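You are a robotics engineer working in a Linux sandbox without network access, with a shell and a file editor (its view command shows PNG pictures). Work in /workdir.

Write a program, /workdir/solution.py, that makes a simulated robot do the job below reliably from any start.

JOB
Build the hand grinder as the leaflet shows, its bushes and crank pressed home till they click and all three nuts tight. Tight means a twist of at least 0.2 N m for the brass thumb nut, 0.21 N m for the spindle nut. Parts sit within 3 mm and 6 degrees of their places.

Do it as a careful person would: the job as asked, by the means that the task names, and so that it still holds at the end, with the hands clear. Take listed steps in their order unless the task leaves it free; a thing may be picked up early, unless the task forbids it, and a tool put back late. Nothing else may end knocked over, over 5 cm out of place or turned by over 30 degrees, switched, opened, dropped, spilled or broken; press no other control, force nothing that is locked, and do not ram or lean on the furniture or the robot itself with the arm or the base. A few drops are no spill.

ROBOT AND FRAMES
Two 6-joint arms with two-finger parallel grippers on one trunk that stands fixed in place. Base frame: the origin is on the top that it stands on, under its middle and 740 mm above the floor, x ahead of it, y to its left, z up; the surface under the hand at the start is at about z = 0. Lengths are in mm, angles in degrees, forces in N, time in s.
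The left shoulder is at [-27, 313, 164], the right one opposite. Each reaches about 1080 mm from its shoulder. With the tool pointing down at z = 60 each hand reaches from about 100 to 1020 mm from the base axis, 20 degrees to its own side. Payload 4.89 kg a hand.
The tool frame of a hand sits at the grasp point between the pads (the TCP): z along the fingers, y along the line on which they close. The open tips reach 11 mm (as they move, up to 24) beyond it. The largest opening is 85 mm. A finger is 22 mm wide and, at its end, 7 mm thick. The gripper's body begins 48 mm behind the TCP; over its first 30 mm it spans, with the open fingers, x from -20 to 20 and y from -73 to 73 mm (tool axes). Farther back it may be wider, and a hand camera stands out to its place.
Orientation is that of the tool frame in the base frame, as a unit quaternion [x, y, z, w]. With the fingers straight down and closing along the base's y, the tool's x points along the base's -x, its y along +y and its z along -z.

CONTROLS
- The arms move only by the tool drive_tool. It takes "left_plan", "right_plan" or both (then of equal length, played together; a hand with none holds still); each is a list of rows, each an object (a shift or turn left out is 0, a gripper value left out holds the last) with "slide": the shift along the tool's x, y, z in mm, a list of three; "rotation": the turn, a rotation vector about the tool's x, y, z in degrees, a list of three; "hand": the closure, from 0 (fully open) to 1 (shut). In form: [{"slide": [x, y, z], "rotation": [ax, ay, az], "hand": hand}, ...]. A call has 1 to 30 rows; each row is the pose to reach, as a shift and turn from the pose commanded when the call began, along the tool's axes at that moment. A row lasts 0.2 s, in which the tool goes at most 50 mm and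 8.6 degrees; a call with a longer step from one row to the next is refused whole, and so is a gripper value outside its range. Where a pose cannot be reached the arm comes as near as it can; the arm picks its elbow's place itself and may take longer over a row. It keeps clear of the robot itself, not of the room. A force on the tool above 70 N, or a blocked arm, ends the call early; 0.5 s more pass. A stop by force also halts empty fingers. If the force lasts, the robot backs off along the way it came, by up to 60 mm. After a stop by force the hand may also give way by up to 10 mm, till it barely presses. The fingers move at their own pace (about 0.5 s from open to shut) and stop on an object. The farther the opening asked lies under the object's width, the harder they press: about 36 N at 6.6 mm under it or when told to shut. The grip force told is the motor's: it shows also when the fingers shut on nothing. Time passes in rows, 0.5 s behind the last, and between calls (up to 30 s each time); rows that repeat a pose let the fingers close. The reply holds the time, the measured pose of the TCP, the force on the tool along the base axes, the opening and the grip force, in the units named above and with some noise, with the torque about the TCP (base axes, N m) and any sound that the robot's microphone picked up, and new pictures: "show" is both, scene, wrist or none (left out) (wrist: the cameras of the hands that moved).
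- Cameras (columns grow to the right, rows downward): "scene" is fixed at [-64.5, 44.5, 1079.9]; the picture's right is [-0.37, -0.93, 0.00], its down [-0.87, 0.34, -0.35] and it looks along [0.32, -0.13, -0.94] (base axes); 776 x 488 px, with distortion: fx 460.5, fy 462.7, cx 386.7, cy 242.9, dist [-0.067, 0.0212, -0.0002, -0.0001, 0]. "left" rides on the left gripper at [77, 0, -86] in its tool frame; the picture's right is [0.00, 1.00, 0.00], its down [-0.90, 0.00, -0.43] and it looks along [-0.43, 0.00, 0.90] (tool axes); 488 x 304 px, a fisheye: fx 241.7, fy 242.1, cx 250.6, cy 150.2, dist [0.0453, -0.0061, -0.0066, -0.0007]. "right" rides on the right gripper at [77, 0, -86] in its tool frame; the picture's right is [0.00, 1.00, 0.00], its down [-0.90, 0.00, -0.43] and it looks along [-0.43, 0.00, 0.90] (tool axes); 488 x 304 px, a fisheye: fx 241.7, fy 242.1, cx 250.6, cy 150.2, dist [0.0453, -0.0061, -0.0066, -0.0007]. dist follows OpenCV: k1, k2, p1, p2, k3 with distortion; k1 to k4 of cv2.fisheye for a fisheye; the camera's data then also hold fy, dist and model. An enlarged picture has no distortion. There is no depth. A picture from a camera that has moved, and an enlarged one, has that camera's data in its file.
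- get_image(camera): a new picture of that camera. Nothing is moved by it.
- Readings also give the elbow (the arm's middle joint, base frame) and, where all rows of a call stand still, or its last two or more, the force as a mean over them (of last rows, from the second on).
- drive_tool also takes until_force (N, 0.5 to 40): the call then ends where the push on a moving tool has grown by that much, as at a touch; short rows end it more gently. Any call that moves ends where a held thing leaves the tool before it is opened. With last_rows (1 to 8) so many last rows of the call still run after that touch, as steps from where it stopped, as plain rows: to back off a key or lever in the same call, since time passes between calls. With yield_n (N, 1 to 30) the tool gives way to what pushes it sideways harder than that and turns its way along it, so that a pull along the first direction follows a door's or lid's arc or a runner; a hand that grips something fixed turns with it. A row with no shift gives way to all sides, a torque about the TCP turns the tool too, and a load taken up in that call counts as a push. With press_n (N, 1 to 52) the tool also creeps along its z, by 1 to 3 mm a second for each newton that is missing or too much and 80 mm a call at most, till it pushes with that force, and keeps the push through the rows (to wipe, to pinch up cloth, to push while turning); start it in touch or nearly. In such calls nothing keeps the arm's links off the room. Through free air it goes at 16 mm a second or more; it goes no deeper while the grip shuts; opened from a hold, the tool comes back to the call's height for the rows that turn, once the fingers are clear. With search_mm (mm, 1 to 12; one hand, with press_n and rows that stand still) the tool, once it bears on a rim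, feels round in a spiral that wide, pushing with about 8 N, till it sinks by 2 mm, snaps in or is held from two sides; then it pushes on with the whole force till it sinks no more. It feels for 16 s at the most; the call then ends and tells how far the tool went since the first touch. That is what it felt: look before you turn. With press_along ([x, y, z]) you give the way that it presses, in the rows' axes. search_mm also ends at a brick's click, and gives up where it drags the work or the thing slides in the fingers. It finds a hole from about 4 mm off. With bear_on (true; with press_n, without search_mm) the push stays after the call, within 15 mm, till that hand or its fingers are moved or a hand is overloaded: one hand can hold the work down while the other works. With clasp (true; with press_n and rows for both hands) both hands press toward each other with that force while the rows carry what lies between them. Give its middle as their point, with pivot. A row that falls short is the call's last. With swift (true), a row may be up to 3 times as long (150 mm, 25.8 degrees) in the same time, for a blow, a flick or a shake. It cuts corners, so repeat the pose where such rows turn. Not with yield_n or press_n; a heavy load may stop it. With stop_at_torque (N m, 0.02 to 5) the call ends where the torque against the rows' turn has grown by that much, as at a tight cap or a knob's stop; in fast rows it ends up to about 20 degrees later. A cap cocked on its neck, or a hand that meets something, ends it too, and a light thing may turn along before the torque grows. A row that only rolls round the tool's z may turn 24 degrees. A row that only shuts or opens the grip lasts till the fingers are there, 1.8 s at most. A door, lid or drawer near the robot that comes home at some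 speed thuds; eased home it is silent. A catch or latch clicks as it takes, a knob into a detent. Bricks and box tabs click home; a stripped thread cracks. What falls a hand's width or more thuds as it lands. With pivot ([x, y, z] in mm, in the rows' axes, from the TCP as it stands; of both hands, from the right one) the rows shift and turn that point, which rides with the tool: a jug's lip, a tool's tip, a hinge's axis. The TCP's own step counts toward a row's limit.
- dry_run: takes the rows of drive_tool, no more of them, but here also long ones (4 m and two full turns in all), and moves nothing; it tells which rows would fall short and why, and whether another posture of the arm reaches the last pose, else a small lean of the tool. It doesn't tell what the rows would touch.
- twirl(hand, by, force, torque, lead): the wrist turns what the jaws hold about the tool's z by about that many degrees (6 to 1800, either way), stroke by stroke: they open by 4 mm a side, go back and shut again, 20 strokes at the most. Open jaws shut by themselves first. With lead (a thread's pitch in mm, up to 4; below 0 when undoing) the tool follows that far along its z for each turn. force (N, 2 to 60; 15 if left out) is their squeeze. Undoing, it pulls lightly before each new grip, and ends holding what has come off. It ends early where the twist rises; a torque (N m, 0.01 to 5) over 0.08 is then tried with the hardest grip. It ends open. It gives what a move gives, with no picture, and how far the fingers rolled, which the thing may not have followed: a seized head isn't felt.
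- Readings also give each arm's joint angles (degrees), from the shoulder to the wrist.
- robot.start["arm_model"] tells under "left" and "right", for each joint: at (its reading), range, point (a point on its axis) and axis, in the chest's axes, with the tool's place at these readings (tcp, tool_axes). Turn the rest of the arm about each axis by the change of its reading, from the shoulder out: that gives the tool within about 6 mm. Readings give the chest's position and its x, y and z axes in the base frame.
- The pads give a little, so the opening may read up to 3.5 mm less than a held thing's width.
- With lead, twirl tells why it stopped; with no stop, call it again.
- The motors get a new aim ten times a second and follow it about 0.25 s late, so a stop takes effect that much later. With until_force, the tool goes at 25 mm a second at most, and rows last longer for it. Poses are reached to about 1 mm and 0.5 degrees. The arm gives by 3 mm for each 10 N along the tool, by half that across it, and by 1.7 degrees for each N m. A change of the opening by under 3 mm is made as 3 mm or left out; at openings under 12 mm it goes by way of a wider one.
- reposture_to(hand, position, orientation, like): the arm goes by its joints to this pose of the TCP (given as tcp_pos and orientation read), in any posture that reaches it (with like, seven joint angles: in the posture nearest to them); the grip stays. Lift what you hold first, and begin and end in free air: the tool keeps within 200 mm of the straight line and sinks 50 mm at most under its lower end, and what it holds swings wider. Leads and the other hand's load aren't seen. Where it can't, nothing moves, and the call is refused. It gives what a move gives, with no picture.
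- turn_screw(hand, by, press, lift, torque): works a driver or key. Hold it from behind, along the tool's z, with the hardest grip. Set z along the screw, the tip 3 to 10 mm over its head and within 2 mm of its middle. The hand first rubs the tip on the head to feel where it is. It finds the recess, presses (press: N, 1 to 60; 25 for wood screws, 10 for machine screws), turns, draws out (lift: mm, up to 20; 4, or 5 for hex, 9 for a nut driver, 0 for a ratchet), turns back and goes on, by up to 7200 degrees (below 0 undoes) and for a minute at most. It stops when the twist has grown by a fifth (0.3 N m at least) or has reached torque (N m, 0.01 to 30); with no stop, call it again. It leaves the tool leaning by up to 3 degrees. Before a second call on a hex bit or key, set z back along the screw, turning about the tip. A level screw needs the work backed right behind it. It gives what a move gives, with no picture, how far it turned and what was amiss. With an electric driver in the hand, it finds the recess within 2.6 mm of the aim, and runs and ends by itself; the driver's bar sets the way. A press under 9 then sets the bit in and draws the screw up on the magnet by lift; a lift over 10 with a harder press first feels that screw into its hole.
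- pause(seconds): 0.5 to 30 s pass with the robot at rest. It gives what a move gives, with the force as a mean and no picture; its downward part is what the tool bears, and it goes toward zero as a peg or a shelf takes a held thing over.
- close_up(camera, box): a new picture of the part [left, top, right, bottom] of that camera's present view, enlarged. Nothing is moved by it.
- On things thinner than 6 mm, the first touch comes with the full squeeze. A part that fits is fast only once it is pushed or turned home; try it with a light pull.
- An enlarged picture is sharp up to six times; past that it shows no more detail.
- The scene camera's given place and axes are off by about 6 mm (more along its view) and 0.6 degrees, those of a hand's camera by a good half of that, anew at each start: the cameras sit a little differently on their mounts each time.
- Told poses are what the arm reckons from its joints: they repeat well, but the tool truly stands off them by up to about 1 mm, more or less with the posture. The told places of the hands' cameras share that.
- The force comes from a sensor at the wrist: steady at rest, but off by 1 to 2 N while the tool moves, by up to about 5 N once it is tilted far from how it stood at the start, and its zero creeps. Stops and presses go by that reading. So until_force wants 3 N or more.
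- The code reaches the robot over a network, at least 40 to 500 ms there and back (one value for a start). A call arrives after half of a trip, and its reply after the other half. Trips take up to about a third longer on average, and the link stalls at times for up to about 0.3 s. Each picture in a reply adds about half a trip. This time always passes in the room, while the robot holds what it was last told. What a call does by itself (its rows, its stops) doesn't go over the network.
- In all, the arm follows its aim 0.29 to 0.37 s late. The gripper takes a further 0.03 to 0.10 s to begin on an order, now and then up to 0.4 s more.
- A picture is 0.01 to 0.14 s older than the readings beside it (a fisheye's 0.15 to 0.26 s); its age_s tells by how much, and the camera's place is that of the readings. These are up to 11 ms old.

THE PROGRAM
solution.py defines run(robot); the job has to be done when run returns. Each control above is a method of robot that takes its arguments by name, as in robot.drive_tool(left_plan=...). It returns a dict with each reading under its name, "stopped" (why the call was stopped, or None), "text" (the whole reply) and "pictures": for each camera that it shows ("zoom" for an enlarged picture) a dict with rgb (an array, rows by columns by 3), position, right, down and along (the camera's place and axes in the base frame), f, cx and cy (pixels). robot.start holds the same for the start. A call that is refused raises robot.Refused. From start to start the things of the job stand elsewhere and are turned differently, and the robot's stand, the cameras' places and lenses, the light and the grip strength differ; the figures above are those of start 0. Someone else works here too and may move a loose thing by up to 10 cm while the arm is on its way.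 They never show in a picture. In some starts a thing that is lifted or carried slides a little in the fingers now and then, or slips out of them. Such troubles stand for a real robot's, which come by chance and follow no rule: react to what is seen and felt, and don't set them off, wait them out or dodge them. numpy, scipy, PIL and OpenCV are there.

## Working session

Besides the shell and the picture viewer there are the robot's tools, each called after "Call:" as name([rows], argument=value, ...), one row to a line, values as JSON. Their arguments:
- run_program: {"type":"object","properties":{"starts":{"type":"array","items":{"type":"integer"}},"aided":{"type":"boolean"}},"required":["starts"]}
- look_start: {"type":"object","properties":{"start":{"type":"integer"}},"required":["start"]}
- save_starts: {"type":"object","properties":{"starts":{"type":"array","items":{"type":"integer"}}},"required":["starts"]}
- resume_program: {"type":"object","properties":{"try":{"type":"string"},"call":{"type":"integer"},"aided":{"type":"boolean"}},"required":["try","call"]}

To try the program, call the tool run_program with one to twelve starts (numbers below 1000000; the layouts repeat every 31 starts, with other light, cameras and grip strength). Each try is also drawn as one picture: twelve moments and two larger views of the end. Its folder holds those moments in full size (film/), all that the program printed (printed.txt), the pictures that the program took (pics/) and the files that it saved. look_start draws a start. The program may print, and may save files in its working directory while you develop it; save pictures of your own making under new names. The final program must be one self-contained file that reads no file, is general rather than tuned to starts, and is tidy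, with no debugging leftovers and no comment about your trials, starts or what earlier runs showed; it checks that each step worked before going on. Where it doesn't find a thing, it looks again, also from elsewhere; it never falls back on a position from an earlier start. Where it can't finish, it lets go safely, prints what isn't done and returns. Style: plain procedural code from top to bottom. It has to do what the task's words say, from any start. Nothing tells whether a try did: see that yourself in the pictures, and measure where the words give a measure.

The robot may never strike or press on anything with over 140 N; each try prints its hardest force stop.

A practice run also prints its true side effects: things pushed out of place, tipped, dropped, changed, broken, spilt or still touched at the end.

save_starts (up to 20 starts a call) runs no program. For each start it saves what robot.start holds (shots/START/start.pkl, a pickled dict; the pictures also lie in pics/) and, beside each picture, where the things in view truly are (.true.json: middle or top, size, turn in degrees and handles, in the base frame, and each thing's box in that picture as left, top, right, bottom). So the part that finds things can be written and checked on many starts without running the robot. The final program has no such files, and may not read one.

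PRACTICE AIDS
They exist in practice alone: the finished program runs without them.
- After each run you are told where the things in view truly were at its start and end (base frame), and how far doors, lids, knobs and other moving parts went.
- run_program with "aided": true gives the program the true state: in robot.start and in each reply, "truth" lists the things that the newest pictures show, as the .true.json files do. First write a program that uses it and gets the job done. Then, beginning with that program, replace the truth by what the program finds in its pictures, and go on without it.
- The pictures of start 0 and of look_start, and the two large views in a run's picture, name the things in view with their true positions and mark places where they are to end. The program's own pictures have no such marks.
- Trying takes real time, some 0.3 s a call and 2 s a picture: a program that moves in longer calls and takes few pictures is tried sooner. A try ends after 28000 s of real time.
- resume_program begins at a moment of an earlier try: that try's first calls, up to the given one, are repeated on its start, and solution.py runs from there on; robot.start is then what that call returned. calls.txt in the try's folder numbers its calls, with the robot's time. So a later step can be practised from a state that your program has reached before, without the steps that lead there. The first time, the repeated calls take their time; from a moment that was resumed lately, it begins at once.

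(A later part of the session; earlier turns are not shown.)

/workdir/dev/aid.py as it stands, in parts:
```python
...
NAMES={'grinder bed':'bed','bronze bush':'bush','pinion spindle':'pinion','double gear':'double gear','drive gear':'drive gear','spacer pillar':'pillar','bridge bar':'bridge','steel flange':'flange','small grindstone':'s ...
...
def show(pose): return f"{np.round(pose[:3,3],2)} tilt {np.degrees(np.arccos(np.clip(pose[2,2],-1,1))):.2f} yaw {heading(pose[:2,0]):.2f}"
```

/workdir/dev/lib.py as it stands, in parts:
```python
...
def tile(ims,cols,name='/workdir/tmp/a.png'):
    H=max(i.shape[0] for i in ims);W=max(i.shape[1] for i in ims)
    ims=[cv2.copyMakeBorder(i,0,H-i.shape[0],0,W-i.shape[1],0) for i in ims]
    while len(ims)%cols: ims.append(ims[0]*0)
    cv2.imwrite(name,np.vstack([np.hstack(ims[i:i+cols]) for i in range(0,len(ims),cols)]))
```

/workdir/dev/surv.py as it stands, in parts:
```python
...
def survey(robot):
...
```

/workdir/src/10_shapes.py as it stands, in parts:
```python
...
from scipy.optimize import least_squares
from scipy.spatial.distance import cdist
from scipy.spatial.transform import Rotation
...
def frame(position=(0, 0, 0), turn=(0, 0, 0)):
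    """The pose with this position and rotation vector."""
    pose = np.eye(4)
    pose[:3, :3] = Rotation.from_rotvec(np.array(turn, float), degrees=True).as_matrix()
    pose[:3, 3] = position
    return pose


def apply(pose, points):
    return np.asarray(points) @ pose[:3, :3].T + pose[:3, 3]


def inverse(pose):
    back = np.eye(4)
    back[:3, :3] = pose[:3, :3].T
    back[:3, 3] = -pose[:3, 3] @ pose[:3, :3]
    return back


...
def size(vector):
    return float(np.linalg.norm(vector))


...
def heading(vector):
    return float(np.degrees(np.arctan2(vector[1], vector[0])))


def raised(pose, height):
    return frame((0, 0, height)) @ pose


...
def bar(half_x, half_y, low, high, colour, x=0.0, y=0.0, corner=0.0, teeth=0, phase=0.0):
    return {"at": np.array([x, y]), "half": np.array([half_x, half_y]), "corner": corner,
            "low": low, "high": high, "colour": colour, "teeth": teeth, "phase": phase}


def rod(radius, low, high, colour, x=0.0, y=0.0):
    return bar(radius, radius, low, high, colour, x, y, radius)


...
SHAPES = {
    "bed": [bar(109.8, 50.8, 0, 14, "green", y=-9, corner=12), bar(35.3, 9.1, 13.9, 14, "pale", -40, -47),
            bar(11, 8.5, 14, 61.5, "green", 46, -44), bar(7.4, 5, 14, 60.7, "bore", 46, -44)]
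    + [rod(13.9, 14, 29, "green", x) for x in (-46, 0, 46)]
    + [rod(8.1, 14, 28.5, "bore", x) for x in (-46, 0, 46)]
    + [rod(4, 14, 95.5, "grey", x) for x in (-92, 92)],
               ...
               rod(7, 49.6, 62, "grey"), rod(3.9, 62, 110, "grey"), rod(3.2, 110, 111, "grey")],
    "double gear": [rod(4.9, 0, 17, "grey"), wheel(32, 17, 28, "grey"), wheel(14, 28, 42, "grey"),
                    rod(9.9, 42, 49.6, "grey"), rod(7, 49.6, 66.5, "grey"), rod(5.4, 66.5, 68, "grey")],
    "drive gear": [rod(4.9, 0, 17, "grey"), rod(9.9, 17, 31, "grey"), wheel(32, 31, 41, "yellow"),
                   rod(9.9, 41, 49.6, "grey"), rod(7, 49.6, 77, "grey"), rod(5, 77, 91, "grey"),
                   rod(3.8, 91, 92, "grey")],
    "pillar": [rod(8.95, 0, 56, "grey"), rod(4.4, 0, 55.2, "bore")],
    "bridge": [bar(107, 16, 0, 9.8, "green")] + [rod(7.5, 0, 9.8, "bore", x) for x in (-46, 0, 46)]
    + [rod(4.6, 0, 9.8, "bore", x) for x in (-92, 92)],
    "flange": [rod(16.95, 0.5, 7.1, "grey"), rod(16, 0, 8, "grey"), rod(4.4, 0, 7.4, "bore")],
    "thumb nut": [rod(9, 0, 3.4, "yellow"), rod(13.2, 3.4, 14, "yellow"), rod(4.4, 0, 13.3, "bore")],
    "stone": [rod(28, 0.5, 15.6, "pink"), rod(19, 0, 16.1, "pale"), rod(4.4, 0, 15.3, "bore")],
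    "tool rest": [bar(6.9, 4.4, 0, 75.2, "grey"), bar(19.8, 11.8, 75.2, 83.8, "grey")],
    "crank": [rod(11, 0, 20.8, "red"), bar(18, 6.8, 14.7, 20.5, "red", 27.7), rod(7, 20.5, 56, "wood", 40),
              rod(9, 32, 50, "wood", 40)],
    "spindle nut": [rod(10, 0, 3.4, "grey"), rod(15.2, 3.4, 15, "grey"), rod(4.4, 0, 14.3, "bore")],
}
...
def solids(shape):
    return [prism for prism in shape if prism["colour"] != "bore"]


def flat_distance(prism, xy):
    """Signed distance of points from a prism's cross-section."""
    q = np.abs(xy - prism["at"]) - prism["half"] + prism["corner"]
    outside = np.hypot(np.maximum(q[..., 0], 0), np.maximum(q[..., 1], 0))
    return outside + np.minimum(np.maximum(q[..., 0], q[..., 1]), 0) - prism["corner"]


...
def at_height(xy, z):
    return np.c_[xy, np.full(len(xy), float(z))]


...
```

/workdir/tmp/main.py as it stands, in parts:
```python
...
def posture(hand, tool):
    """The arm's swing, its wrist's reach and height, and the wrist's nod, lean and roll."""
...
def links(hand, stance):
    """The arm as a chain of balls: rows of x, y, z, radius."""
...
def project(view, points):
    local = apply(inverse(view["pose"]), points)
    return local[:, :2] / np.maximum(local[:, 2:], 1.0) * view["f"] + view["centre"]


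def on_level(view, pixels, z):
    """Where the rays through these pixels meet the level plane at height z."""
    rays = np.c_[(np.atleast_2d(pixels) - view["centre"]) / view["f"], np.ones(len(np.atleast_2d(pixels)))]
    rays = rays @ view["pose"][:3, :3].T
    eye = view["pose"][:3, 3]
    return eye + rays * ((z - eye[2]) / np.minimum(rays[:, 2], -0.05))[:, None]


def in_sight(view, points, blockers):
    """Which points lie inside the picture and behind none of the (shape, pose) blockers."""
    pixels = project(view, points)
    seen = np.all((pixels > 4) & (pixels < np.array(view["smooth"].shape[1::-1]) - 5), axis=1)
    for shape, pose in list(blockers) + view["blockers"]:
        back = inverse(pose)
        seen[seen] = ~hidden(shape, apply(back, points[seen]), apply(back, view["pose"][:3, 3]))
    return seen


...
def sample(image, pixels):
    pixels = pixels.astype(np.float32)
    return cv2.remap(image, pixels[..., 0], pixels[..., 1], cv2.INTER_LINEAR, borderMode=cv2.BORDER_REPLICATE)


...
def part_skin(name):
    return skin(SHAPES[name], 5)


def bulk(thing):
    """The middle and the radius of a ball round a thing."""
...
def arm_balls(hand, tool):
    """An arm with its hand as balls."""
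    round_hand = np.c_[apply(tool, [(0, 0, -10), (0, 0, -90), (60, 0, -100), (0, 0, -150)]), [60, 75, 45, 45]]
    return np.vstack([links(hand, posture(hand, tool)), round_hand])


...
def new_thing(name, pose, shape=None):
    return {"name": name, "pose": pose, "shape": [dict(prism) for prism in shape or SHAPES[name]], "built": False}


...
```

View /workdir/tmp/a.png

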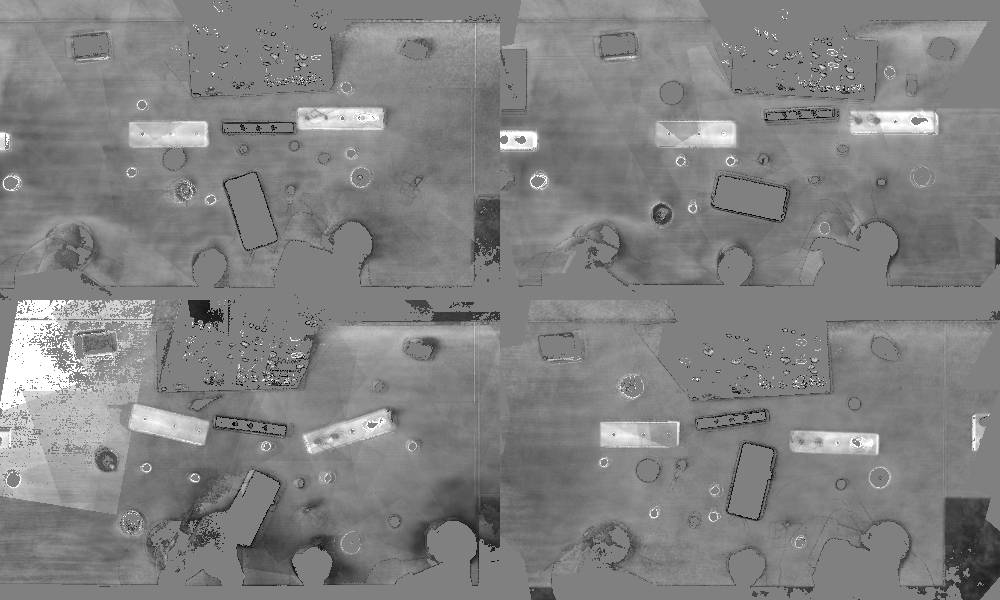

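```bash
cd /workdir; python3 - <<'E'
import re
s=open('src/10_shapes.py').read()
s=s.replace('"pillar": [rod(8.95, 0, 56, "grey")','"pillar": [rod(8.95, 0, 56, "dark")')
s=s.replace('"flange": [rod(16.95, 0.5, 7.1, "grey"), rod(16, 0, 8, "grey")','"flange": [rod(16.95, 0.5, 7.1, "pale"), rod(16, 0, 8, "pale")')
s=s.replace('[bar(6.9, 4.4, 0, 75.2, "grey"), bar(19.8, 11.8, 75.2, 83.8, "grey")]','[bar(6.9, 4.4, 0, 75.2, "dark"), bar(19.8, 11.8, 75.2, 83.8, "dark")]')
s=s.replace('[rod(10, 0, 3.4, "grey"), rod(15.2, 3.4, 15, "grey")','[rod(10, 0, 3.4, "dark"), rod(15.2, 3.4, 15, "dark")')
open('src/10_shapes.py','w').write(s)
E
cat > src/52_find.py <<'E'


# ------------------------------------------------------------------ telling things by colour and outline
# Hues are log ratios of red to green and of green to blue, taken against those of the bench.

HUES = {"wood": (0, 0), "brown": (0.17, 0.03), "grey": (-0.13, -0.21), "green": (-0.55, 0.02), "orange": (0.27, 0.33),
        "yellow": (0.03, 0.55), "pink": (0.2, -0.24), "red": (0.7, -0.1), "blue": (-0.5, -0.6)}
LABELS = ["hidden", *HUES, "dark", "pale"]
PASSES_FOR = {
    "grey": {"grey": 1, "dark": 1, "pale": 1}, "dark": {"dark": 1, "grey": 0.7}, "pale": {"pale": 1, "grey": 0.9},
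    "green": {"green": 1, "dark": 0}, "orange": {"orange": 1, "brown": 0.1, "red": 0.3, "yellow": 0.1},
    "yellow": {"yellow": 1, "orange": 0.2, "wood": -0.6}, "pink": {"pink": 1, "red": 0.3, "pale": 0.3, "brown": 0},
    "red": {"red": 1, "orange": 0.3, "pink": 0.3, "brown": 0}, "wood": {"wood": 0, "brown": 0.1},
}
WORTH = {colour: np.float32([{"hidden": 0, "wood": -1, "brown": -1, **passes}.get(label, -0.4) for label in LABELS])
         for colour, passes in PASSES_FOR.items()}
MAIN_COLOUR = {"bed": "green", "bridge": "green", "stone": "pink", "crank": "red", "drive gear": "yellow",
               "thumb nut": "yellow", "bush": "orange"}
# The ways a part can rest: its tilt, and its turn about its own axis before that.
RESTS = {
    "bed": [(0, 0)], "bush": [(0, 0), (76, 0), (180, 0)], "pinion": [(0, 0), (98, 0)],
    "double gear": [(0, 0), (32, 0), (90, 0), (125, 0)], "drive gear": [(0, 0), (47, 0), (90, 0), (120, 0)],
    "pillar": [(0, 0), (90, 0)], "bridge": [(0, 0), (90, 90)], "flange": [(0, 0), (90, 0)],
    "thumb nut": [(0, 0), (90, 0), (180, 0)], "stone": [(0, 0), (90, 0)], "spindle nut": [(0, 0), (90, 0), (180, 0)],
    "tool rest": [(0, 0), (80, 0), (84, 90), (180, 0)],
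    "crank": [(0, 0), (23, 0), (90, 87), (90, -87), (141, 180)],
}
ROUND = ("bush", "pinion", "double gear", "drive gear", "pillar", "flange", "thumb nut", "stone", "spindle nut")
RACK_TOP = 22.0


@lru_cache(maxsize=None)
def corners(half_x, half_y, corner, low, high):
    angles = (np.arange(16) + 0.5) * np.pi / 8
    out = np.c_[np.cos(angles), np.sin(angles)]
    ring = np.sign(out) * (half_x - corner, half_y - corner) + 1.01 * corner * out
    return np.vstack([at_height(ring, low), at_height(ring, high)])


def patches(view, shape, pose):
    """The colour and the outline in the picture of each prism of a shape, the farthest first."""
    local = inverse(view["pose"]) @ pose
    height = inverse(local)[2, 3]
    found = []
    for prism in sorted(solids(shape), key=lambda prism: -abs(prism["low"] + prism["high"] - 2 * height)):
        points = apply(local, corners(*prism["half"], prism["corner"], prism["low"], prism["high"]) + (*prism["at"], 0))
        if points[:, 2].max() > 5:
            pixels = points[:, :2] / np.maximum(points[:, 2:], 5) * view["f"] + view["centre"]
            found.append((prism["colour"], cv2.convexHull(pixels.astype(np.float32))[:, 0]))
    return found


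def fill(image, polygon, value, rim=0):
    polygon = np.rint(polygon * 8).astype(np.int32)
    cv2.fillConvexPoly(image, polygon, value, cv2.LINE_8, 3)
    if rim:
        cv2.polylines(image, [polygon], True, value, 2 * rim, cv2.LINE_8, 3)
    return image


def own_body(view):
    """Where the robot itself is in a view."""
    mask = np.zeros(view["rgb"].shape[:2], np.uint8)
    for shape, pose in view["blockers"]:
        for _, polygon in patches(view, shape, pose):
            fill(mask, polygon, 1, int(view["f"] / 40))
    for *middle, radius in view["balls"]:
        if apply(inverse(view["pose"]), middle)[2] > radius + 15:
            rim = middle + (radius + 15) * BALL
            fill(mask, cv2.convexHull(project(view, rim).astype(np.float32))[:, 0], 1)
    return mask > 0


BALL = np.array([(x, y, z) for x in (-1, 0, 1) for y in (-1, 0, 1) for z in (-1, 0, 1) if x or y or z], float)
BALL /= np.linalg.norm(BALL, axis=1)[:, None]


def read_colours(view):
    """Gives each pixel of a view a label, and tells how much redder than the bench it is."""
    light = np.log(view["smooth"] + 6)
    tone = np.dstack([-np.diff(light, axis=2), light.mean(2)])
    body, small = own_body(view), tone[2::4, 2::4]
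    rows, columns = np.mgrid[2:tone.shape[0]:4, 2:tone.shape[1]:4]
    ahead = on_level(view, np.c_[columns.ravel(), rows.ravel()], 0)[:, 0].reshape(rows.shape)
    bench = np.float32((ahead > -60) & (ahead < 680) & (small[..., 2] > 3.8) & ~body[2::4, 2::4])[..., None]
    wood = usual = np.float32([0.16, 0.25, 4.9])
    for blur in (0, 0, 0, 18, 14):
        like = bench * np.exp(-((small - wood)[..., :2] ** 2).sum(2, keepdims=True) / 0.07 ** 2)
        wood = whole = ((small * like).sum((0, 1)) + 20 * usual) / (like.sum() + 20)
        if blur:
            wood = ((cv2.GaussianBlur(small * like, (0, 0), blur) + 0.02 * whole)
                    / (cv2.GaussianBlur(like, (0, 0), blur)[..., None] + 0.02))
    view["redness"] = (tone - whole) @ np.float32([1, 0.4, 0])
    tone -= cv2.resize(wood, tone.shape[1::-1])
    hues = np.float32(list(HUES.values()))
    label = (1 + (tone[..., :2] @ hues.T - (hues ** 2).sum(1) / 2).argmax(2)).astype(np.uint8)
    grey, plain, light = label == LABELS.index("grey"), label <= LABELS.index("brown"), tone[..., 2]
    label[grey & (light < -0.45) | plain & (light < -1.1)] = LABELS.index("dark")
    label[grey & (light > 0.15) | plain & (light > 0.45)] = LABELS.index("pale")
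    view["label"] = label * ~body


def explain(views, things):
    """Strikes from the views' labels what these things account for."""
    for view in views:
        for thing in things:
            far = size(bulk(thing)[0] - view["pose"][:3, 3])
            for colour, polygon in patches(view, thing["shape"], thing["pose"]):
                if (polygon.max(0) > 0).all() and (polygon.min(0) < view["left"].shape[::-1]).all():
                    mask = fill(np.zeros_like(view["left"]), polygon, 1, int(view["slack"] * view["f"] / far) + 2) > 0
                    if colour in WORTH:
                        mask &= WORTH[colour][view["left"]] >= 0
                    view["left"][mask] = 0


def unexplained(views, things):
    """Starts each view's labels afresh, without those of these things."""
    for view in views:
        if "label" not in view:
            read_colours(view)
        view["left"] = view["label"].copy()
    explain(views, things)


def likeness(view, shape, pose, shifts):
    """For each shift of a shape the area that the view bears out less what it denies, and the area in sight."""
    middle = apply(pose, [*shape[0]["at"], shape[0]["high"]])
    depth = apply(inverse(view["pose"]), middle)[2]
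    pixels = project(view, middle + np.vstack([np.zeros(3), np.eye(3)]))
    if depth < 40 or np.abs(pixels[0] - np.array(view["left"].shape[::-1]) / 2).max() > 0.6 * max(view["left"].shape):
        return np.zeros(len(shifts)), 0.0
    parts = patches(view, shape, pose)
    spread = np.vstack([polygon for _, polygon in parts])
    cell = max(1.2, np.ptp(spread, axis=0).max() * depth / view["f"] / 70)
    scale = depth / view["f"] / cell
    moves = shifts @ (pixels[1:] - pixels[0]) * scale
    slack = int(view["slack"] / cell)
    margin, low = int(np.abs(moves).max()) + slack + 2, np.floor(spread.min(0) * scale) - 5
    extent = (np.ceil(spread.max(0) * scale) + 6 - low).astype(int)
    colours = list(dict.fromkeys(colour for colour, _ in parts))
    drawn = np.zeros(extent[::-1], np.uint8)
    for colour, polygon in parts:
        fill(drawn, polygon * scale - low, 1 + colours.index(colour))
    rim = cv2.dilate(drawn, np.ones((9, 9))) > cv2.dilate(drawn, np.ones((3, 3))) * 255.0
    layers = np.float32(np.dstack([drawn == 1 + k for k in range(len(colours))] + [rim]))
    label = cv2.warpAffine(view["left"], np.c_[np.eye(2) * scale, margin - low], tuple(extent + 2 * margin),
                           flags=cv2.INTER_NEAREST)
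    worth = np.array([WORTH[colour] for colour in colours])
    scores = cv2.matchTemplate(np.c_[worth.T, -np.float32(worth.max(0) > 0.5)][label], layers, cv2.TM_CCORR)
    scores = cv2.dilate(scores, np.ones((2 * slack + 1,) * 2)) * 0.85 + scores * 0.15
    in_view = ((label[margin:-margin, margin:-margin] > 0) & (drawn > 0)).sum()
    return sample(scores, (moves + margin)[None])[0] * cell ** 2, float(in_view) * cell ** 2


def shift_grid(reach, heights=(0,)):
    steps = np.linspace(-reach, reach, 2 * int(reach / 1.5) + 1)
    return np.array([(x, y, z) for z in heights for x in steps for y in steps if np.hypot(x, y) <= reach])


def compare(views, name, pose, shifts):
    """A guess at a thing, shifted to where it agrees best with the views."""
    scores, areas = zip(*[likeness(view, SHAPES[name], pose, shifts) for view in views])
    best = sum(scores).argmax()
    return {"name": name, "pose": frame(shifts[best]) @ pose, "score": sum(scores)[best], "area": sum(areas)}


@lru_cache(maxsize=None)
def resting_poses(name):
    """All the ways a part may rest on a level top, with its middle over the origin."""
    poses = []
    for tilt, spin in RESTS[name]:
        for yaw in range(0, 360, 360 if name in ROUND and tilt % 180 == 0 else 15):
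            pose = frame(turn=(0, 0, yaw)) @ frame(turn=(0, tilt, 0)) @ frame(turn=(0, 0, spin))
            points = apply(pose, part_skin(name))
            pose[:3, 3] = -np.r_[points[:, :2].mean(0), points[:, 2].min()]
            poses.append(pose)
            if name in ("pillar", "crank") and tilt == 0:
                poses.append(raised(pose, RACK_TOP))
    return [(pose, apply(pose, part_skin(name))[:, 2].mean()) for pose in poses]


def blobs(views, colour, within):
    """The patches of a colour that may be a part, as area, view and middle, the largest first."""
    found = []
    for view in views:
        mask = cv2.morphologyEx(np.uint8(WORTH[colour][view["left"]] > 0.5), cv2.MORPH_CLOSE, np.ones((5, 5)))
        _, _, stats, middles = cv2.connectedComponentsWithStats(mask)
        spots = on_level(view, middles, 20)
        pixel = apply(inverse(view["pose"]), spots)[:, 2] / view["f"]
        for (*_, width, height, count), middle, spot, mm in list(zip(stats, middles, spots, pixel))[1:]:
            if count * mm ** 2 > 120 and max(width, height) * mm < (330 if colour == "green" else 170) and within(spot):
                found.append((count * mm ** 2, view, middle))
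    return sorted(found, key=lambda blob: -blob[0])


def recognise(views, view, middle, area, names, heights=(0,)):
    """The part, and its pose, that best accounts for a blob."""
    guesses, near = [], shift_grid(np.sqrt(area) / 3 + 3)
    for name in names:
        for pose, height in resting_poses(name):
            pose = frame(on_level(view, middle, height)[0] * (1, 1, 0)) @ pose
            guesses.append(compare([view], name, pose, near))
    guesses = sorted(guesses, key=lambda guess: -guess["score"])
    guesses = guesses[:8] + [next(guess for guess in guesses if guess["name"] == name) for name in names]
    guesses = [compare(views, guess["name"], guess["pose"], shift_grid(12, heights)) for guess in guesses]
    best = max(guesses, key=lambda guess: guess["score"])
    return compare(views, best["name"], best["pose"], shift_grid(4))


def find_parts(views, names, within=lambda spot: True, heights=(0,)):
    """The parts of these names that the views' labels still show."""
    found = []
    for colour in dict.fromkeys([*MAIN_COLOUR.values(), "grey"]):
        kinds = [name for name in names if MAIN_COLOUR.get(name, "grey") == colour]
        tried = []
        while kinds:
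            fresh = [(area, view, middle) for area, view, middle in blobs(views, colour, within)
                     if not any(view is other and size(middle - spot) < 12 for other, spot in tried)]
            for area, view, middle in fresh:
                tried.append((view, middle))
                guess = recognise(views, view, middle, area, kinds, heights)
                if guess["score"] > 0.4 * guess["area"] > 0.3 * area:
                    found.append({**new_thing(guess["name"], guess["pose"]), "sure": guess["score"] / guess["area"]})
                    explain(views, found[-1:])
                    break
            else:
                break
    return found
E
cat > dev/fd.py <<'E'
import sys; sys.path.insert(0,'/workdir/dev')
from aid import *
PAL=np.array([(0,0,0),(150,190,215),(40,80,140),(150,150,150),(0,170,0),(0,120,255),(0,255,255),(220,150,255),(0,0,255),(255,100,0),(70,50,50),(255,255,255)],np.uint8)
def load(s,run='023'):
    d=pickle.load(open(f'/workdir/runs/{run}_start{s}/survey.pkl','rb'))
    for v in d['views']:
        v['smooth']=cv2.GaussianBlur(v['rgb'].astype(np.float32),(0,0),.8); v['slack']=4
        v['balls']=np.vstack([links(h,posture(h,v['arms'][h])) if h==v['hand'] else arm_balls(h,v['arms'][h]) for h in SIDE]+[[(-5,0,20,50),(-30,0,80,50)]])
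    return d
def tilt(P): return round(float(np.degrees(np.arccos(np.clip(P[2,2],-1,1)))))
def judge(found,truth):
    T=[t for t in truth if t['name'] in NAMES]; used=set(); out=[]
    for f in found:
        c=bulk(f)[0]
        k=min(range(len(T)),key=lambda k:size(c[:2]-T[k]['centre'][:2])); e=size(c[:2]-T[k]['centre'][:2])
        if e<25 and NAMES[T[k]['name']]==f['name']:
            used|={j for j in range(len(T)) if T[j]['name']==T[k]['name'] and size(np.array(T[j]['centre'])-T[k]['centre'])<10}
            bad=abs(tilt(f['pose'])-T[k]['tilt'])>10
            out.append(f"{f['name'][:6]} {f['sure']:.2f}/{e:.0f}"+(f" TILT {tilt(f['pose'])} vs {T[k]['tilt']}" if bad else ''))
        else: out.append(f"[EXTRA {f['name']} {np.round(c).astype(int).tolist()} t{tilt(f['pose'])} {f['sure']:.2f}]")
    print('; '.join(out)); print('   missing',[(T[k]['name'],T[k]['centre']) for k in range(len(T)) if k not in used])
E
cat > tmp/t1.py <<'E'
import sys; sys.path.insert(0,'/workdir/dev')
from fd import *
for s in map(int,sys.argv[1:]):
    d=load(s); V=d['views']; t0=time.time(); unexplained(V,[]); t1=time.time()
    by=[t for t in d['truth'] if t['name']=='grinder bed'][0]['centre'][1]
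    F=find_parts(V,list(SHAPES),lambda p:-60<p[0]<450 and abs(p[1]-by)<680)
    print(s,round(t1-t0,1),round(time.time()-t1,1)); judge(F,d['truth'])
E
python3 tmp/t1.py 0 1
```

```text
0 0.6 34.8
bed 0.70/4; bridge 0.46/3; stone 0.73/5; [EXTRA crank [353, -401, 13] t141 0.45]; thumb  0.90/2; thumb  0.90/3; bush 0.87/4; bush 0.83/5; bush 0.86/3; [EXTRA bush [361, -429, 10] t76 0.66]; double 0.84/3; pillar 0.47/5; pinion 0.59/4; pillar 0.45/4; flange 0.75/4; flange 0.73/3; spindl 0.66/3; [EXTRA double gear [243, -85, 31] t32 0.61]; [EXTRA flange [110, -44, 17] t90 0.54]
   missing [('drive gear', [492.0, 325.0, 46.0]), ('tool rest', [573.0, -434.0, 42.0])]
1 0.5 31.1
bed 0.77/3; bridge 0.82/0; stone 0.71/3; [EXTRA crank [448, -487, 50] t0 0.65]; drive  0.56/2; thumb  0.91/2; bush 0.80/1; bush 0.90/2; double 0.90/3; tool r 0.64/3; pinion 0.68/3; flange 0.70/1; flange 0.73/2; spindl 0.71/1; pillar 0.52/1; pillar 0.51/1; [EXTRA tool rest [37, 357, 42] t180 0.54]; [EXTRA spindle nut [85, 354, 15] t90 0.49]
   missing [('bronze bush', [488.0, 200.0, 11.0]), ('brass thumb nut', [542.0, -413.0, 7.0])]
```

```bash
cd /workdir; grep -h -A14 '"leaflet"' shots/14/pics/*.true.json | tr -d ' \n' | cut -c1-400; echo; cat > tmp/m2.py <<'E'
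import sys; sys.path.insert(0,'/workdir/dev')
from fd import *
ims=[]
for s in (0,1,2,5,7,8):
    d=load(s); by=[t for t in d['truth'] if t['name']=='grinder bed'][0]['centre'][1]; V=d['views']; unexplained(V,[])
    X,Y=np.meshgrid(np.arange(800,-100,-4.),np.arange(by+950,by-950,-4.),indexing='ij'); P=np.stack([X,Y,0*X],-1)
    wood=0;oth=0;pale=0
    for v in V:
        px=project(v,P.reshape(-1,3)).reshape(*X.shape,2).astype(np.float32)
        l=cv2.remap(v['label'],px[...,0],px[...,1],cv2.INTER_NEAREST)
        wood=wood+((l==1)|(l==2)); oth=oth+(l>2); pale=pale+(l==11)
    im=np.zeros((*X.shape,3),np.uint8); im[...,2]=np.minimum(wood*40,255); o=(oth>0)&(wood<=oth//3); im[o]=(200,100,0); im[o&(pale*2>oth)]=255
    ims.append(im)
tile(ims,3)
E
python3 tmp/m2.py
```

```text
{"time_s":0.0,"things":[{"name":"grinderbed","centre":[311.0,24.0,49.0],"size":[220.0,102.0,97.0],"yaw":-90.0,"tilt":0,"foot_top_z":[0.0,97.0],"box":[114,-96,284,-13]},{"name":"drivegear","centre":[524.0,393.0,46.0],"size":[67.0,67.0,92.0],"yaw":121.0,"tilt":0,"foot_top_z":[0.0,92.0],"box":[402,59,444,103]},{"name":"doublegear","centre":[249.0,395.0,34.0],"size":[67.0,67.0,68.0],"yaw":-79.0,"tilt"
```

View /workdir/tmp/a.png

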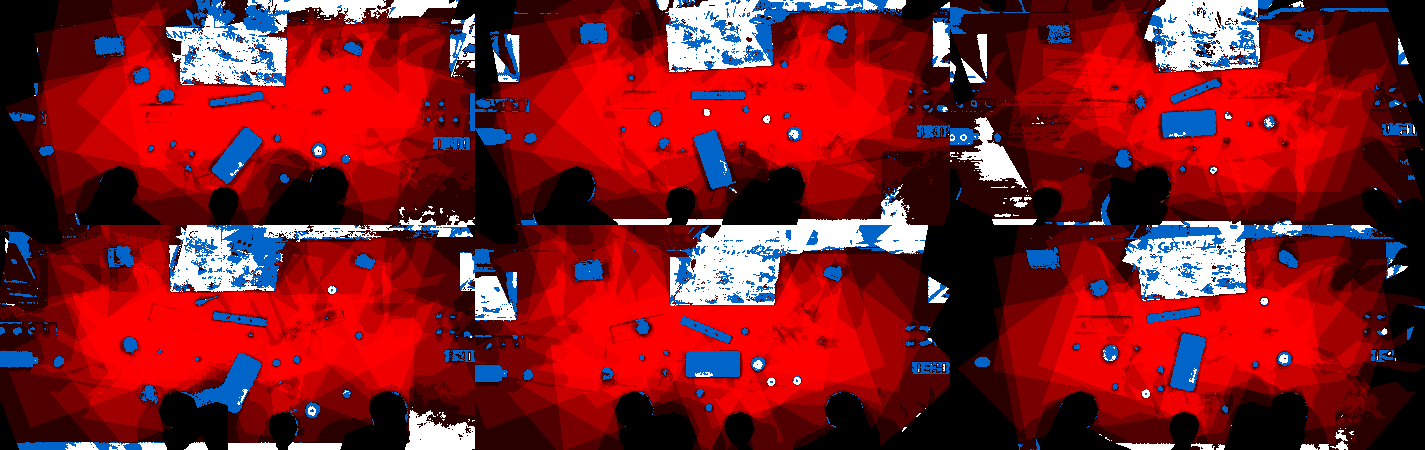

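```bash
cd /workdir; python3 - <<'E'
import json,glob
for f in glob.glob('shots/14/pics/*.true.json'):
    for t in json.load(open(f))['things']:
        if t['name']=='leaflet': print(t)
E
cat > src/54_room.py <<'E'


# ------------------------------------------------------------------ the bench and what else stands on it

CELL = 4.0
BENCH = np.stack(np.meshgrid(np.arange(-120, 840, CELL), np.arange(-1400, 1400, CELL), [0], indexing="ij"), -1)[:, :, 0]
LEAFLET = [bar(145, 214, -185, 3, "paper")]
LEAFLET_ON_FOOT = frame((-48, 0, 132), (0, -70, 0))
RACKS = {"wide rack": (115, 35), "narrow rack": (128, 28)}


def seen_at(view, image, points):
    """What an image of a view holds at a grid of points; 0 outside it."""
    local = apply(inverse(view["pose"]), points)
    pixels = np.float32(local[..., :2] / np.maximum(local[..., 2:], 0.1) * view["f"] + view["centre"])
    return cv2.remap(image, pixels[..., 0], pixels[..., 1], cv2.INTER_NEAREST)


def votes(views, points):
    """For each of a grid of points, how many views see wood there and how many something else."""
    labels = np.array([seen_at(view, view["left"], points) for view in views])
    other = (labels > LABELS.index("brown")).sum(0)
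    return (labels > 0).sum(0) - other, other


def best_rectangle(evidence, half, yaws):
    """The place on the bench where a rectangle stands out most from its surroundings, and by how much."""
    steps = np.arange(-65, 66) * CELL
    grid, best = np.stack(np.meshgrid(steps, steps, [0], indexing="ij"), -1)[:, :, 0], (-np.inf, None)
    for yaw in yaws:
        outside = flat_distance(bar(*half, 0, 0, "wood"), apply(frame(turn=(0, 0, -yaw)), grid)[..., :2])
        inside, rim = (outside < 0) & (outside > -40), (outside > 2) & (outside < 20)
        scores = cv2.filter2D(np.float32(evidence), -1, inside / inside.sum() - rim / rim.sum(),
                              borderType=cv2.BORDER_CONSTANT)
        if scores.max() > best[0]:
            best = scores.max(), frame(BENCH.reshape(-1, 3)[scores.argmax()], (0, 0, yaw))
    return best


def find_wall(views):
    """How far ahead the bench ends at the wall: the sharpest change of colour that runs all along it."""
    strip = BENCH[BENCH[:, 0, 0] > 640]
    change, count = 0, 50
    for view in views:
        light = np.log(seen_at(view, view["smooth"], strip) + 20)
        seen = seen_at(view, view["label"], strip) > 0
        seen = seen[2:] & seen[:-2]
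        change += (np.minimum(np.linalg.norm(light[2:] - light[:-2], axis=2), 0.4) * seen).sum(1)
        count += seen.sum(1)
    peaks, sizes = find_peaks(change / count, prominence=0.01)
    return strip[1 + peaks[sizes["prominences"].argmax()], 0, 0] if len(peaks) else 690.0


def find_leaflet(views, middle):
    wood, other = votes(views, BENCH)
    covered = np.where(other > 2 * wood, 1, -np.sign(wood)) * (np.abs(BENCH[..., 1] - middle) < 550)
    score, pose = best_rectangle(covered, (97, 210), np.arange(-30, 30.1, 1.5))
    return [new_thing("leaflet", pose @ LEAFLET_ON_FOOT, LEAFLET)] if score > 0.6 else []


def find_racks(views, middle):
    top = BENCH + (0, 0, RACK_TOP)
    plain = [np.isin(seen_at(view, view["label"], top), (1, 2)) for view in views]
    redness = sum(seen_at(view, view["redness"], top) * seen for view, seen in zip(views, plain)) / (sum(plain) + 0.5)
    redness = np.clip(redness, -0.05, 0.12) * (np.abs(BENCH[..., 1] - middle) < 720) * (BENCH[..., 0] < 660)
    racks = []
    while len(racks) < len(RACKS):
        score, pose, half = max(((*best_rectangle(redness, half, range(0, 180, 4)), half) for half in RACKS.values()),
                                key=lambda guess: guess[0])
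        _, pose = best_rectangle(redness, half, heading(pose[:2, 0]) + np.arange(-3, 3.1))
        if score < 0.02:
            break
        racks.append({**new_thing("rack", pose, [bar(*half, 0, RACK_TOP, "wood")]),'score':score})
        redness[flat_distance(racks[-1]["shape"][0], apply(inverse(pose), BENCH)[..., :2]) < 15] = 0
    return racks


def find_clutter(views):
    """Points that fill whatever the views show on the bench that isn't accounted for."""
    points, filled = [], BENCH[::2, ::2, 0] > -60
    for z in range(4, 280, 12):
        wood, other = votes(views, BENCH[::2, ::2] + (0, 0, z))
        filled = filled & (other > 3 * wood) & (other > (z > 100))
        filled = cv2.morphologyEx(np.uint8(filled), cv2.MORPH_OPEN, np.ones((2, 2) if z > 4 else (3, 3))) > 0
        points.append(BENCH[::2, ::2][filled] + (0, 0, z))
    return np.vstack(points)
E
sed -i 's/^from scipy.spatial.distance import cdist/from scipy.signal import find_peaks\nfrom scipy.spatial import cKDTree\nfrom scipy.spatial.distance import cdist/' src/10_shapes.py
cat >> dev/fd.py <<'E'
def overlay(v,things,label=False):
    im=PAL[v['label']].copy() if label else v['rgb'][:,:,::-1].copy()
    for t in things:
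        for c,p in patches(v,t['shape'],t['pose']): cv2.polylines(im,[np.rint(p*8).astype(np.int32)],True,(255,0,255) if label else (255,255,0),1,cv2.LINE_AA,3)
    return im
def nearest_view(V,c): return min(V,key=lambda v:size(project(v,[c])[0]-(244,150)))
E
cat > tmp/t2.py <<'E'
import sys; sys.path.insert(0,'/workdir/dev')
from fd import *
ims=[]
for s in range(10):
    d=load(s); V=d['views']; unexplained(V,[]); t0=time.time()
    by=[t for t in d['truth'] if t['name']=='grinder bed'][0]['centre'][1]
    w=find_wall(V); t1=time.time(); L=find_leaflet(V,by); t2=time.time(); R=find_racks(V,by); t3=time.time()
    print(s,w,by,[show(l['pose']@inverse(LEAFLET_ON_FOOT)) for l in L],[(r['shape'][0]['half'],r['pose'][:2,3],round(heading(r['pose'][:2,0])),round(r['score'],3)) for r in R],np.round([t1-t0,t2-t1,t3-t2],1))
    if s in(0,1,5,8):
        for c in [r['pose'][:3,3] for r in R]+[apply(L[0]['pose'],(0,200,0))]: ims.append(overlay(nearest_view(V,c),L+R)[:300])
tile(ims,3)
E
python3 tmp/t2.py
```

```text
{'name': 'leaflet', 'centre': [633.0, 44.0, 133.0], 'size': [420.0, 193.0, 265.0], 'yaw': -89.0, 'tilt': 0, 'foot_top_z': [0.0, 265.0], 'box': [131, 30, 327, 253]}
{'name': 'leaflet', 'centre': [633.0, 44.0, 133.0], 'size': [420.0, 193.0, 265.0], 'yaw': -89.0, 'tilt': 0, 'foot_top_z': [0.0, 265.0], 'box': [384, 98, 532, 286]}
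{'name': 'leaflet', 'centre': [633.0, 44.0, 133.0], 'size': [420.0, 193.0, 265.0], 'yaw': -89.0, 'tilt': 0, 'foot_top_z': [0.0, 265.0], 'box': [43, 82, 392, 266]}
0 700.0 -56.0 ['[560. -40.   0.] tilt 0.00 yaw -1.50'] [(array([115,  35]), array([348., 220.]), 90, np.float32(0.082)), (array([115,  35]), array([ 356., -332.]), 85, np.float32(0.082))] [0.1 0.5 2.1]
1 748.0 -128.0 ['[ 624. -156.    0.] tilt 0.00 yaw 3.00'] [(array([115,  35]), array([400., 116.]), 90, np.float32(0.084)), (array([128,  28]), array([ 444., -400.]), 89, np.float32(0.08))] [0.1 0.6 2.2]
2 748.0 -564.0 ['[ 616. -640.    0.] tilt 0.00 yaw 1.50'] [(array([115,  35]), array([ 432., -860.]), 90, np.float32(0.081)), (array([115,  35]), array([ 372., -236.]), 82, np.float32(0.053))] [0.  0.5 2.2]
3 748.0 -31.0 ['[ 624. -104.    0.] tilt 0.00 yaw 3.00'] [(array([115,  35]), array([400., 248.]), 82, np.float32(0.085)), (array([115,  35]), array([ 456., -356.]), 90, np.float32(0.083))] [0.  0.5 2.2]
4 744.0 -48.0 ['[ 608. -208.    0.] tilt 0.00 yaw -3.00'] [(array([115,  35]), array([400., 112.]), 90, np.float32(0.074)), (array([115,  35]), array([ 432., -496.]), 90, np.float32(0.069))] [0.  0.5 2.3]
5 752.0 181.0 ['[636. 244.   0.] tilt 0.00 yaw 1.50'] [(array([115,  35]), array([428., 428.]), 76, np.float32(0.088)), (array([115,  35]), array([ 412., -136.]), 106, np.float32(0.064))] [0.1 0.5 2.2]
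6 752.0 73.0 ['[588.  56.   0.] tilt 0.00 yaw 3.00'] [(array([115,  35]), array([ 424., -288.]), 90, np.float32(0.08)), (array([115,  35]), array([400., 328.]), 86, np.float32(0.076))] [0.1 0.6 2.3]
7 696.0 105.0 ['[580.  64.   0.] tilt 0.00 yaw 0.00'] [(array([115,  35]), array([ 348., -272.]), 78, np.float32(0.079)), (array([115,  35]), array([384., 404.]), 104, np.float32(0.062))] [0.1 0.5 2.4]
8 752.0 -15.0 ['[612. -32.   0.] tilt 0.00 yaw 4.50'] [(array([115,  35]), array([396., 320.]), 90, np.float32(0.082)), (array([115,  35]), array([ 372., -288.]), 90, np.float32(0.082))] [0.  0.5 2.1]
9 748.0 -39.0 ['[600.  56.   0.] tilt 0.00 yaw 1.50'] [(array([115,  35]), array([396., 272.]), 90, np.float32(0.082)), (array([115,  35]), array([ 424., -284.]), 90, np.float32(0.08))] [0.  0.5 2.2]
```

View /workdir/tmp/a.png

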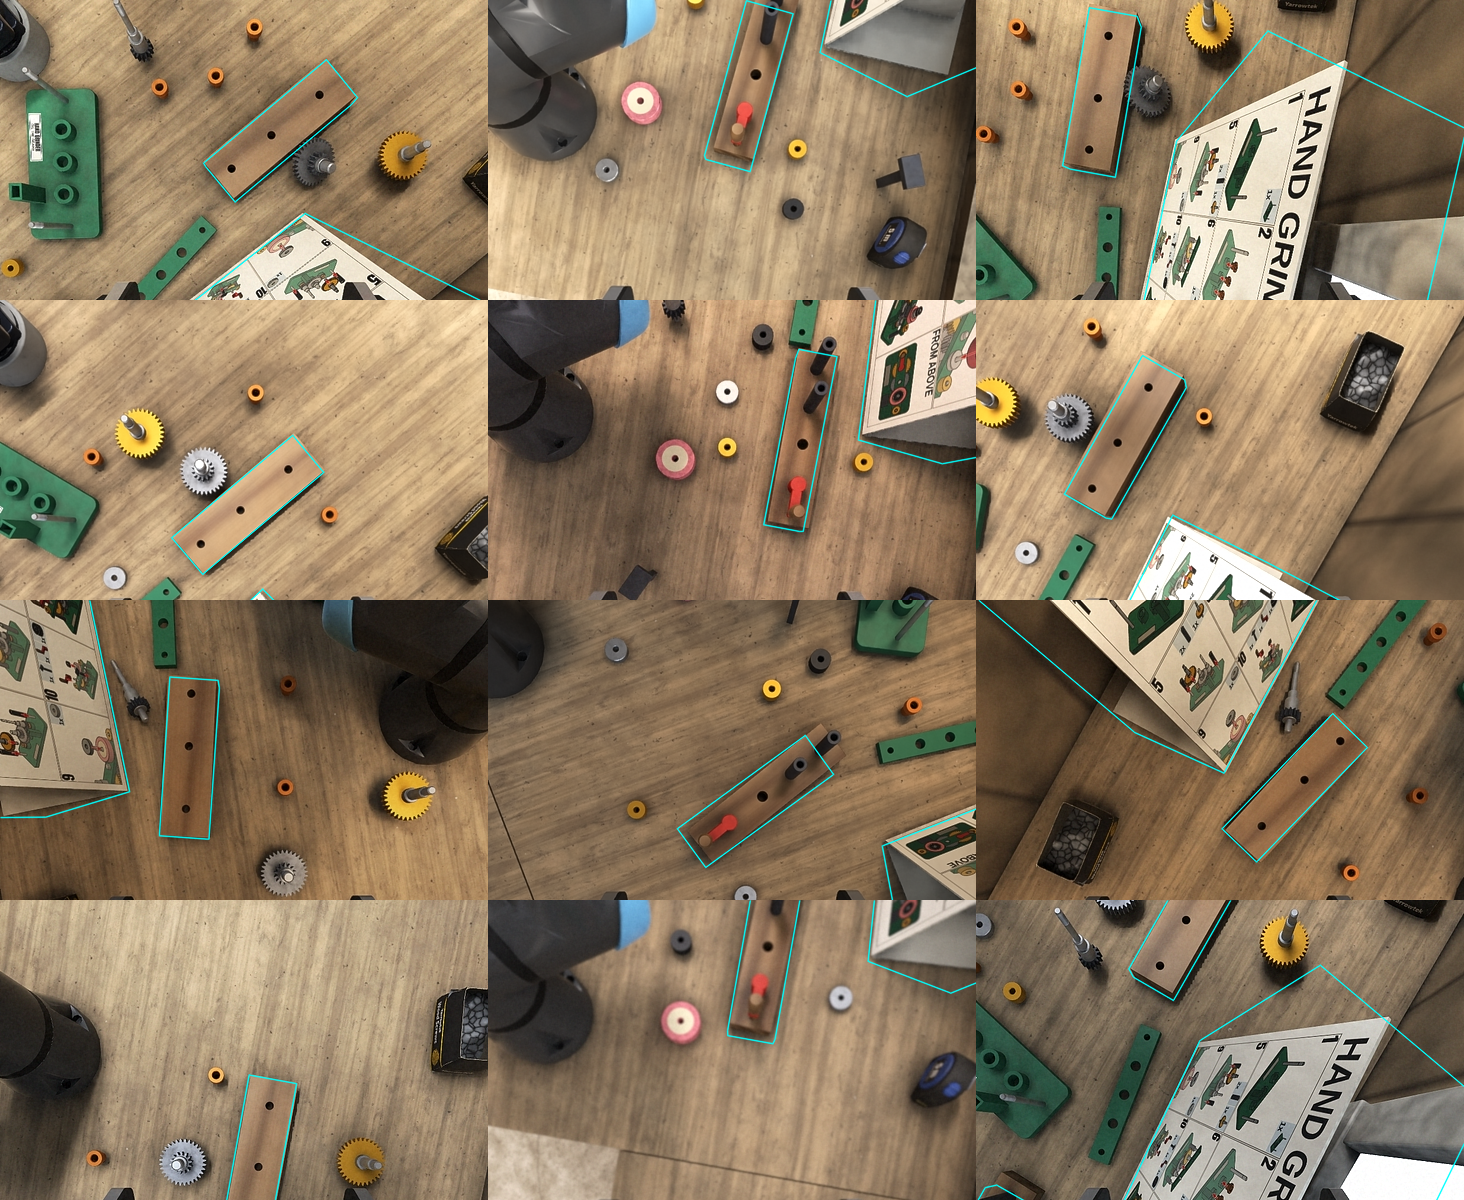

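```bash
cd /workdir; python3 - <<'E'
s=open('src/54_room.py').read()
s=s.replace('''LEAFLET = [bar(145, 214, -185, 3, "paper")]
LEAFLET_ON_FOOT = frame((-48, 0, 132), (0, -70, 0))
RACKS = {"wide rack": (115, 35), "narrow rack": (128, 28)}
''','''LEAF = [bar(143, 214, -30, 3, "paper")]
RACKS = [(115, 35), (130, 29)]
''')
s=s.replace('''    return [new_thing("leaflet", pose @ LEAFLET_ON_FOOT, LEAFLET)] if score > 0.6 else []''','''    return [new_thing("leaflet", pose @ frame((48 * side, 0, 132), (0, 70 * side, 0)), LEAF)
            for side in (-1, 1) if score > 0.6]''')
a=s.index('    racks = []\n'); b=s.index('def find_clutter')
s=s[:a]+'''    orders = []
    for order in (RACKS, RACKS[::-1]):
        left, racks = redness.copy(), []
        for half in order:
            yaw = heading(best_rectangle(left, half, range(0, 180, 6))[1][:2, 0])
            score, pose = best_rectangle(left, half, yaw + np.arange(-4, 4.1))
            racks.append((score, new_thing("rack", pose, [bar(*half, 0, RACK_TOP, "wood")])))
            left[flat_distance(racks[-1][1]["shape"][0], apply(inverse(pose), BENCH)[..., :2]) < 15] = 0
        orders.append(racks)
    if __name__!='x': print([[(round(float(s),3),r['pose'][:2,3].tolist(),round(heading(r['pose'][:2,0]))) for s,r in o] for o in orders])
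    return [rack for score, rack in max(orders, key=lambda racks: racks[0][0] + racks[1][0]) if score > 0.02]


'''+s[b:]
open('src/54_room.py','w').write(s)
E
cat > tmp/t2.py <<'E'
import sys; sys.path.insert(0,'/workdir/dev')
from fd import *
ims=[]
for s in range(10):
    d=load(s); V=d['views']; unexplained(V,[]); t0=time.time()
    by=[t for t in d['truth'] if t['name']=='grinder bed'][0]['centre'][1]
    R=find_racks(V,by)
    top=BENCH+(0,0,22)
    if s<9: 
        r=min(R,key=lambda r:r['pose'][1,3]); X,Y=np.meshgrid(np.arange(-170,170,.75),np.arange(-50,50,.75)); P=apply(r['pose'],np.stack([X,Y,0*X+22],-1))
        v=nearest_view(V,r['pose'][:3,3]); im=seen_at(v,v['rgb'],P)[:,:,::-1].copy(); h=r['shape'][0]['half']
        cv2.rectangle(im,(int((170-h[0])/.75),int((50-h[1])/.75)),(int((170+h[0])/.75),int((50+h[1])/.75)),(255,255,0)); ims.append(im)
tile(ims,3)
E
python3 tmp/t2.py
```

```text
[[(0.085, [348.0, 220.0], 90), (0.081, [360.0, -312.0], 85)], [(0.081, [360.0, -312.0], 85), (0.085, [348.0, 220.0], 90)]]
[[(0.089, [400.0, 116.0], 90), (0.084, [444.0, -400.0], 89)], [(0.084, [444.0, -400.0], 89), (0.089, [400.0, 116.0], 90)]]
[[(0.081, [432.0, -860.0], 90), (0.053, [368.0, -240.0], 79)], [(0.082, [432.0, -844.0], 91), (0.054, [372.0, -236.0], 82)]]
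[[(0.085, [400.0, 248.0], 82), (0.086, [460.0, -332.0], 87)], [(0.086, [460.0, -332.0], 87), (0.085, [400.0, 248.0], 82)]]
[[(0.077, [400.0, 112.0], 90), (0.066, [436.0, -472.0], 91)], [(0.066, [436.0, -472.0], 91), (0.077, [400.0, 112.0], 90)]]
[[(0.088, [428.0, 428.0], 76), (0.067, [404.0, -112.0], 106)], [(0.067, [404.0, -112.0], 106), (0.088, [428.0, 428.0], 76)]]
[[(0.082, [424.0, -288.0], 90), (0.065, [400.0, 328.0], 87)], [(0.074, [428.0, -272.0], 93), (0.077, [400.0, 328.0], 86)]]
[[(0.08, [348.0, -272.0], 78), (0.044, [380.0, 412.0], 105)], [(0.081, [356.0, -248.0], 79), (0.062, [384.0, 404.0], 104)]]
[[(0.083, [396.0, 320.0], 90), (0.082, [372.0, -268.0], 89)], [(0.082, [372.0, -268.0], 89), (0.083, [396.0, 320.0], 90)]]
[[(0.085, [396.0, 272.0], 90), (0.078, [424.0, -268.0], 89)], [(0.078, [424.0, -268.0], 89), (0.085, [396.0, 272.0], 90)]]
```

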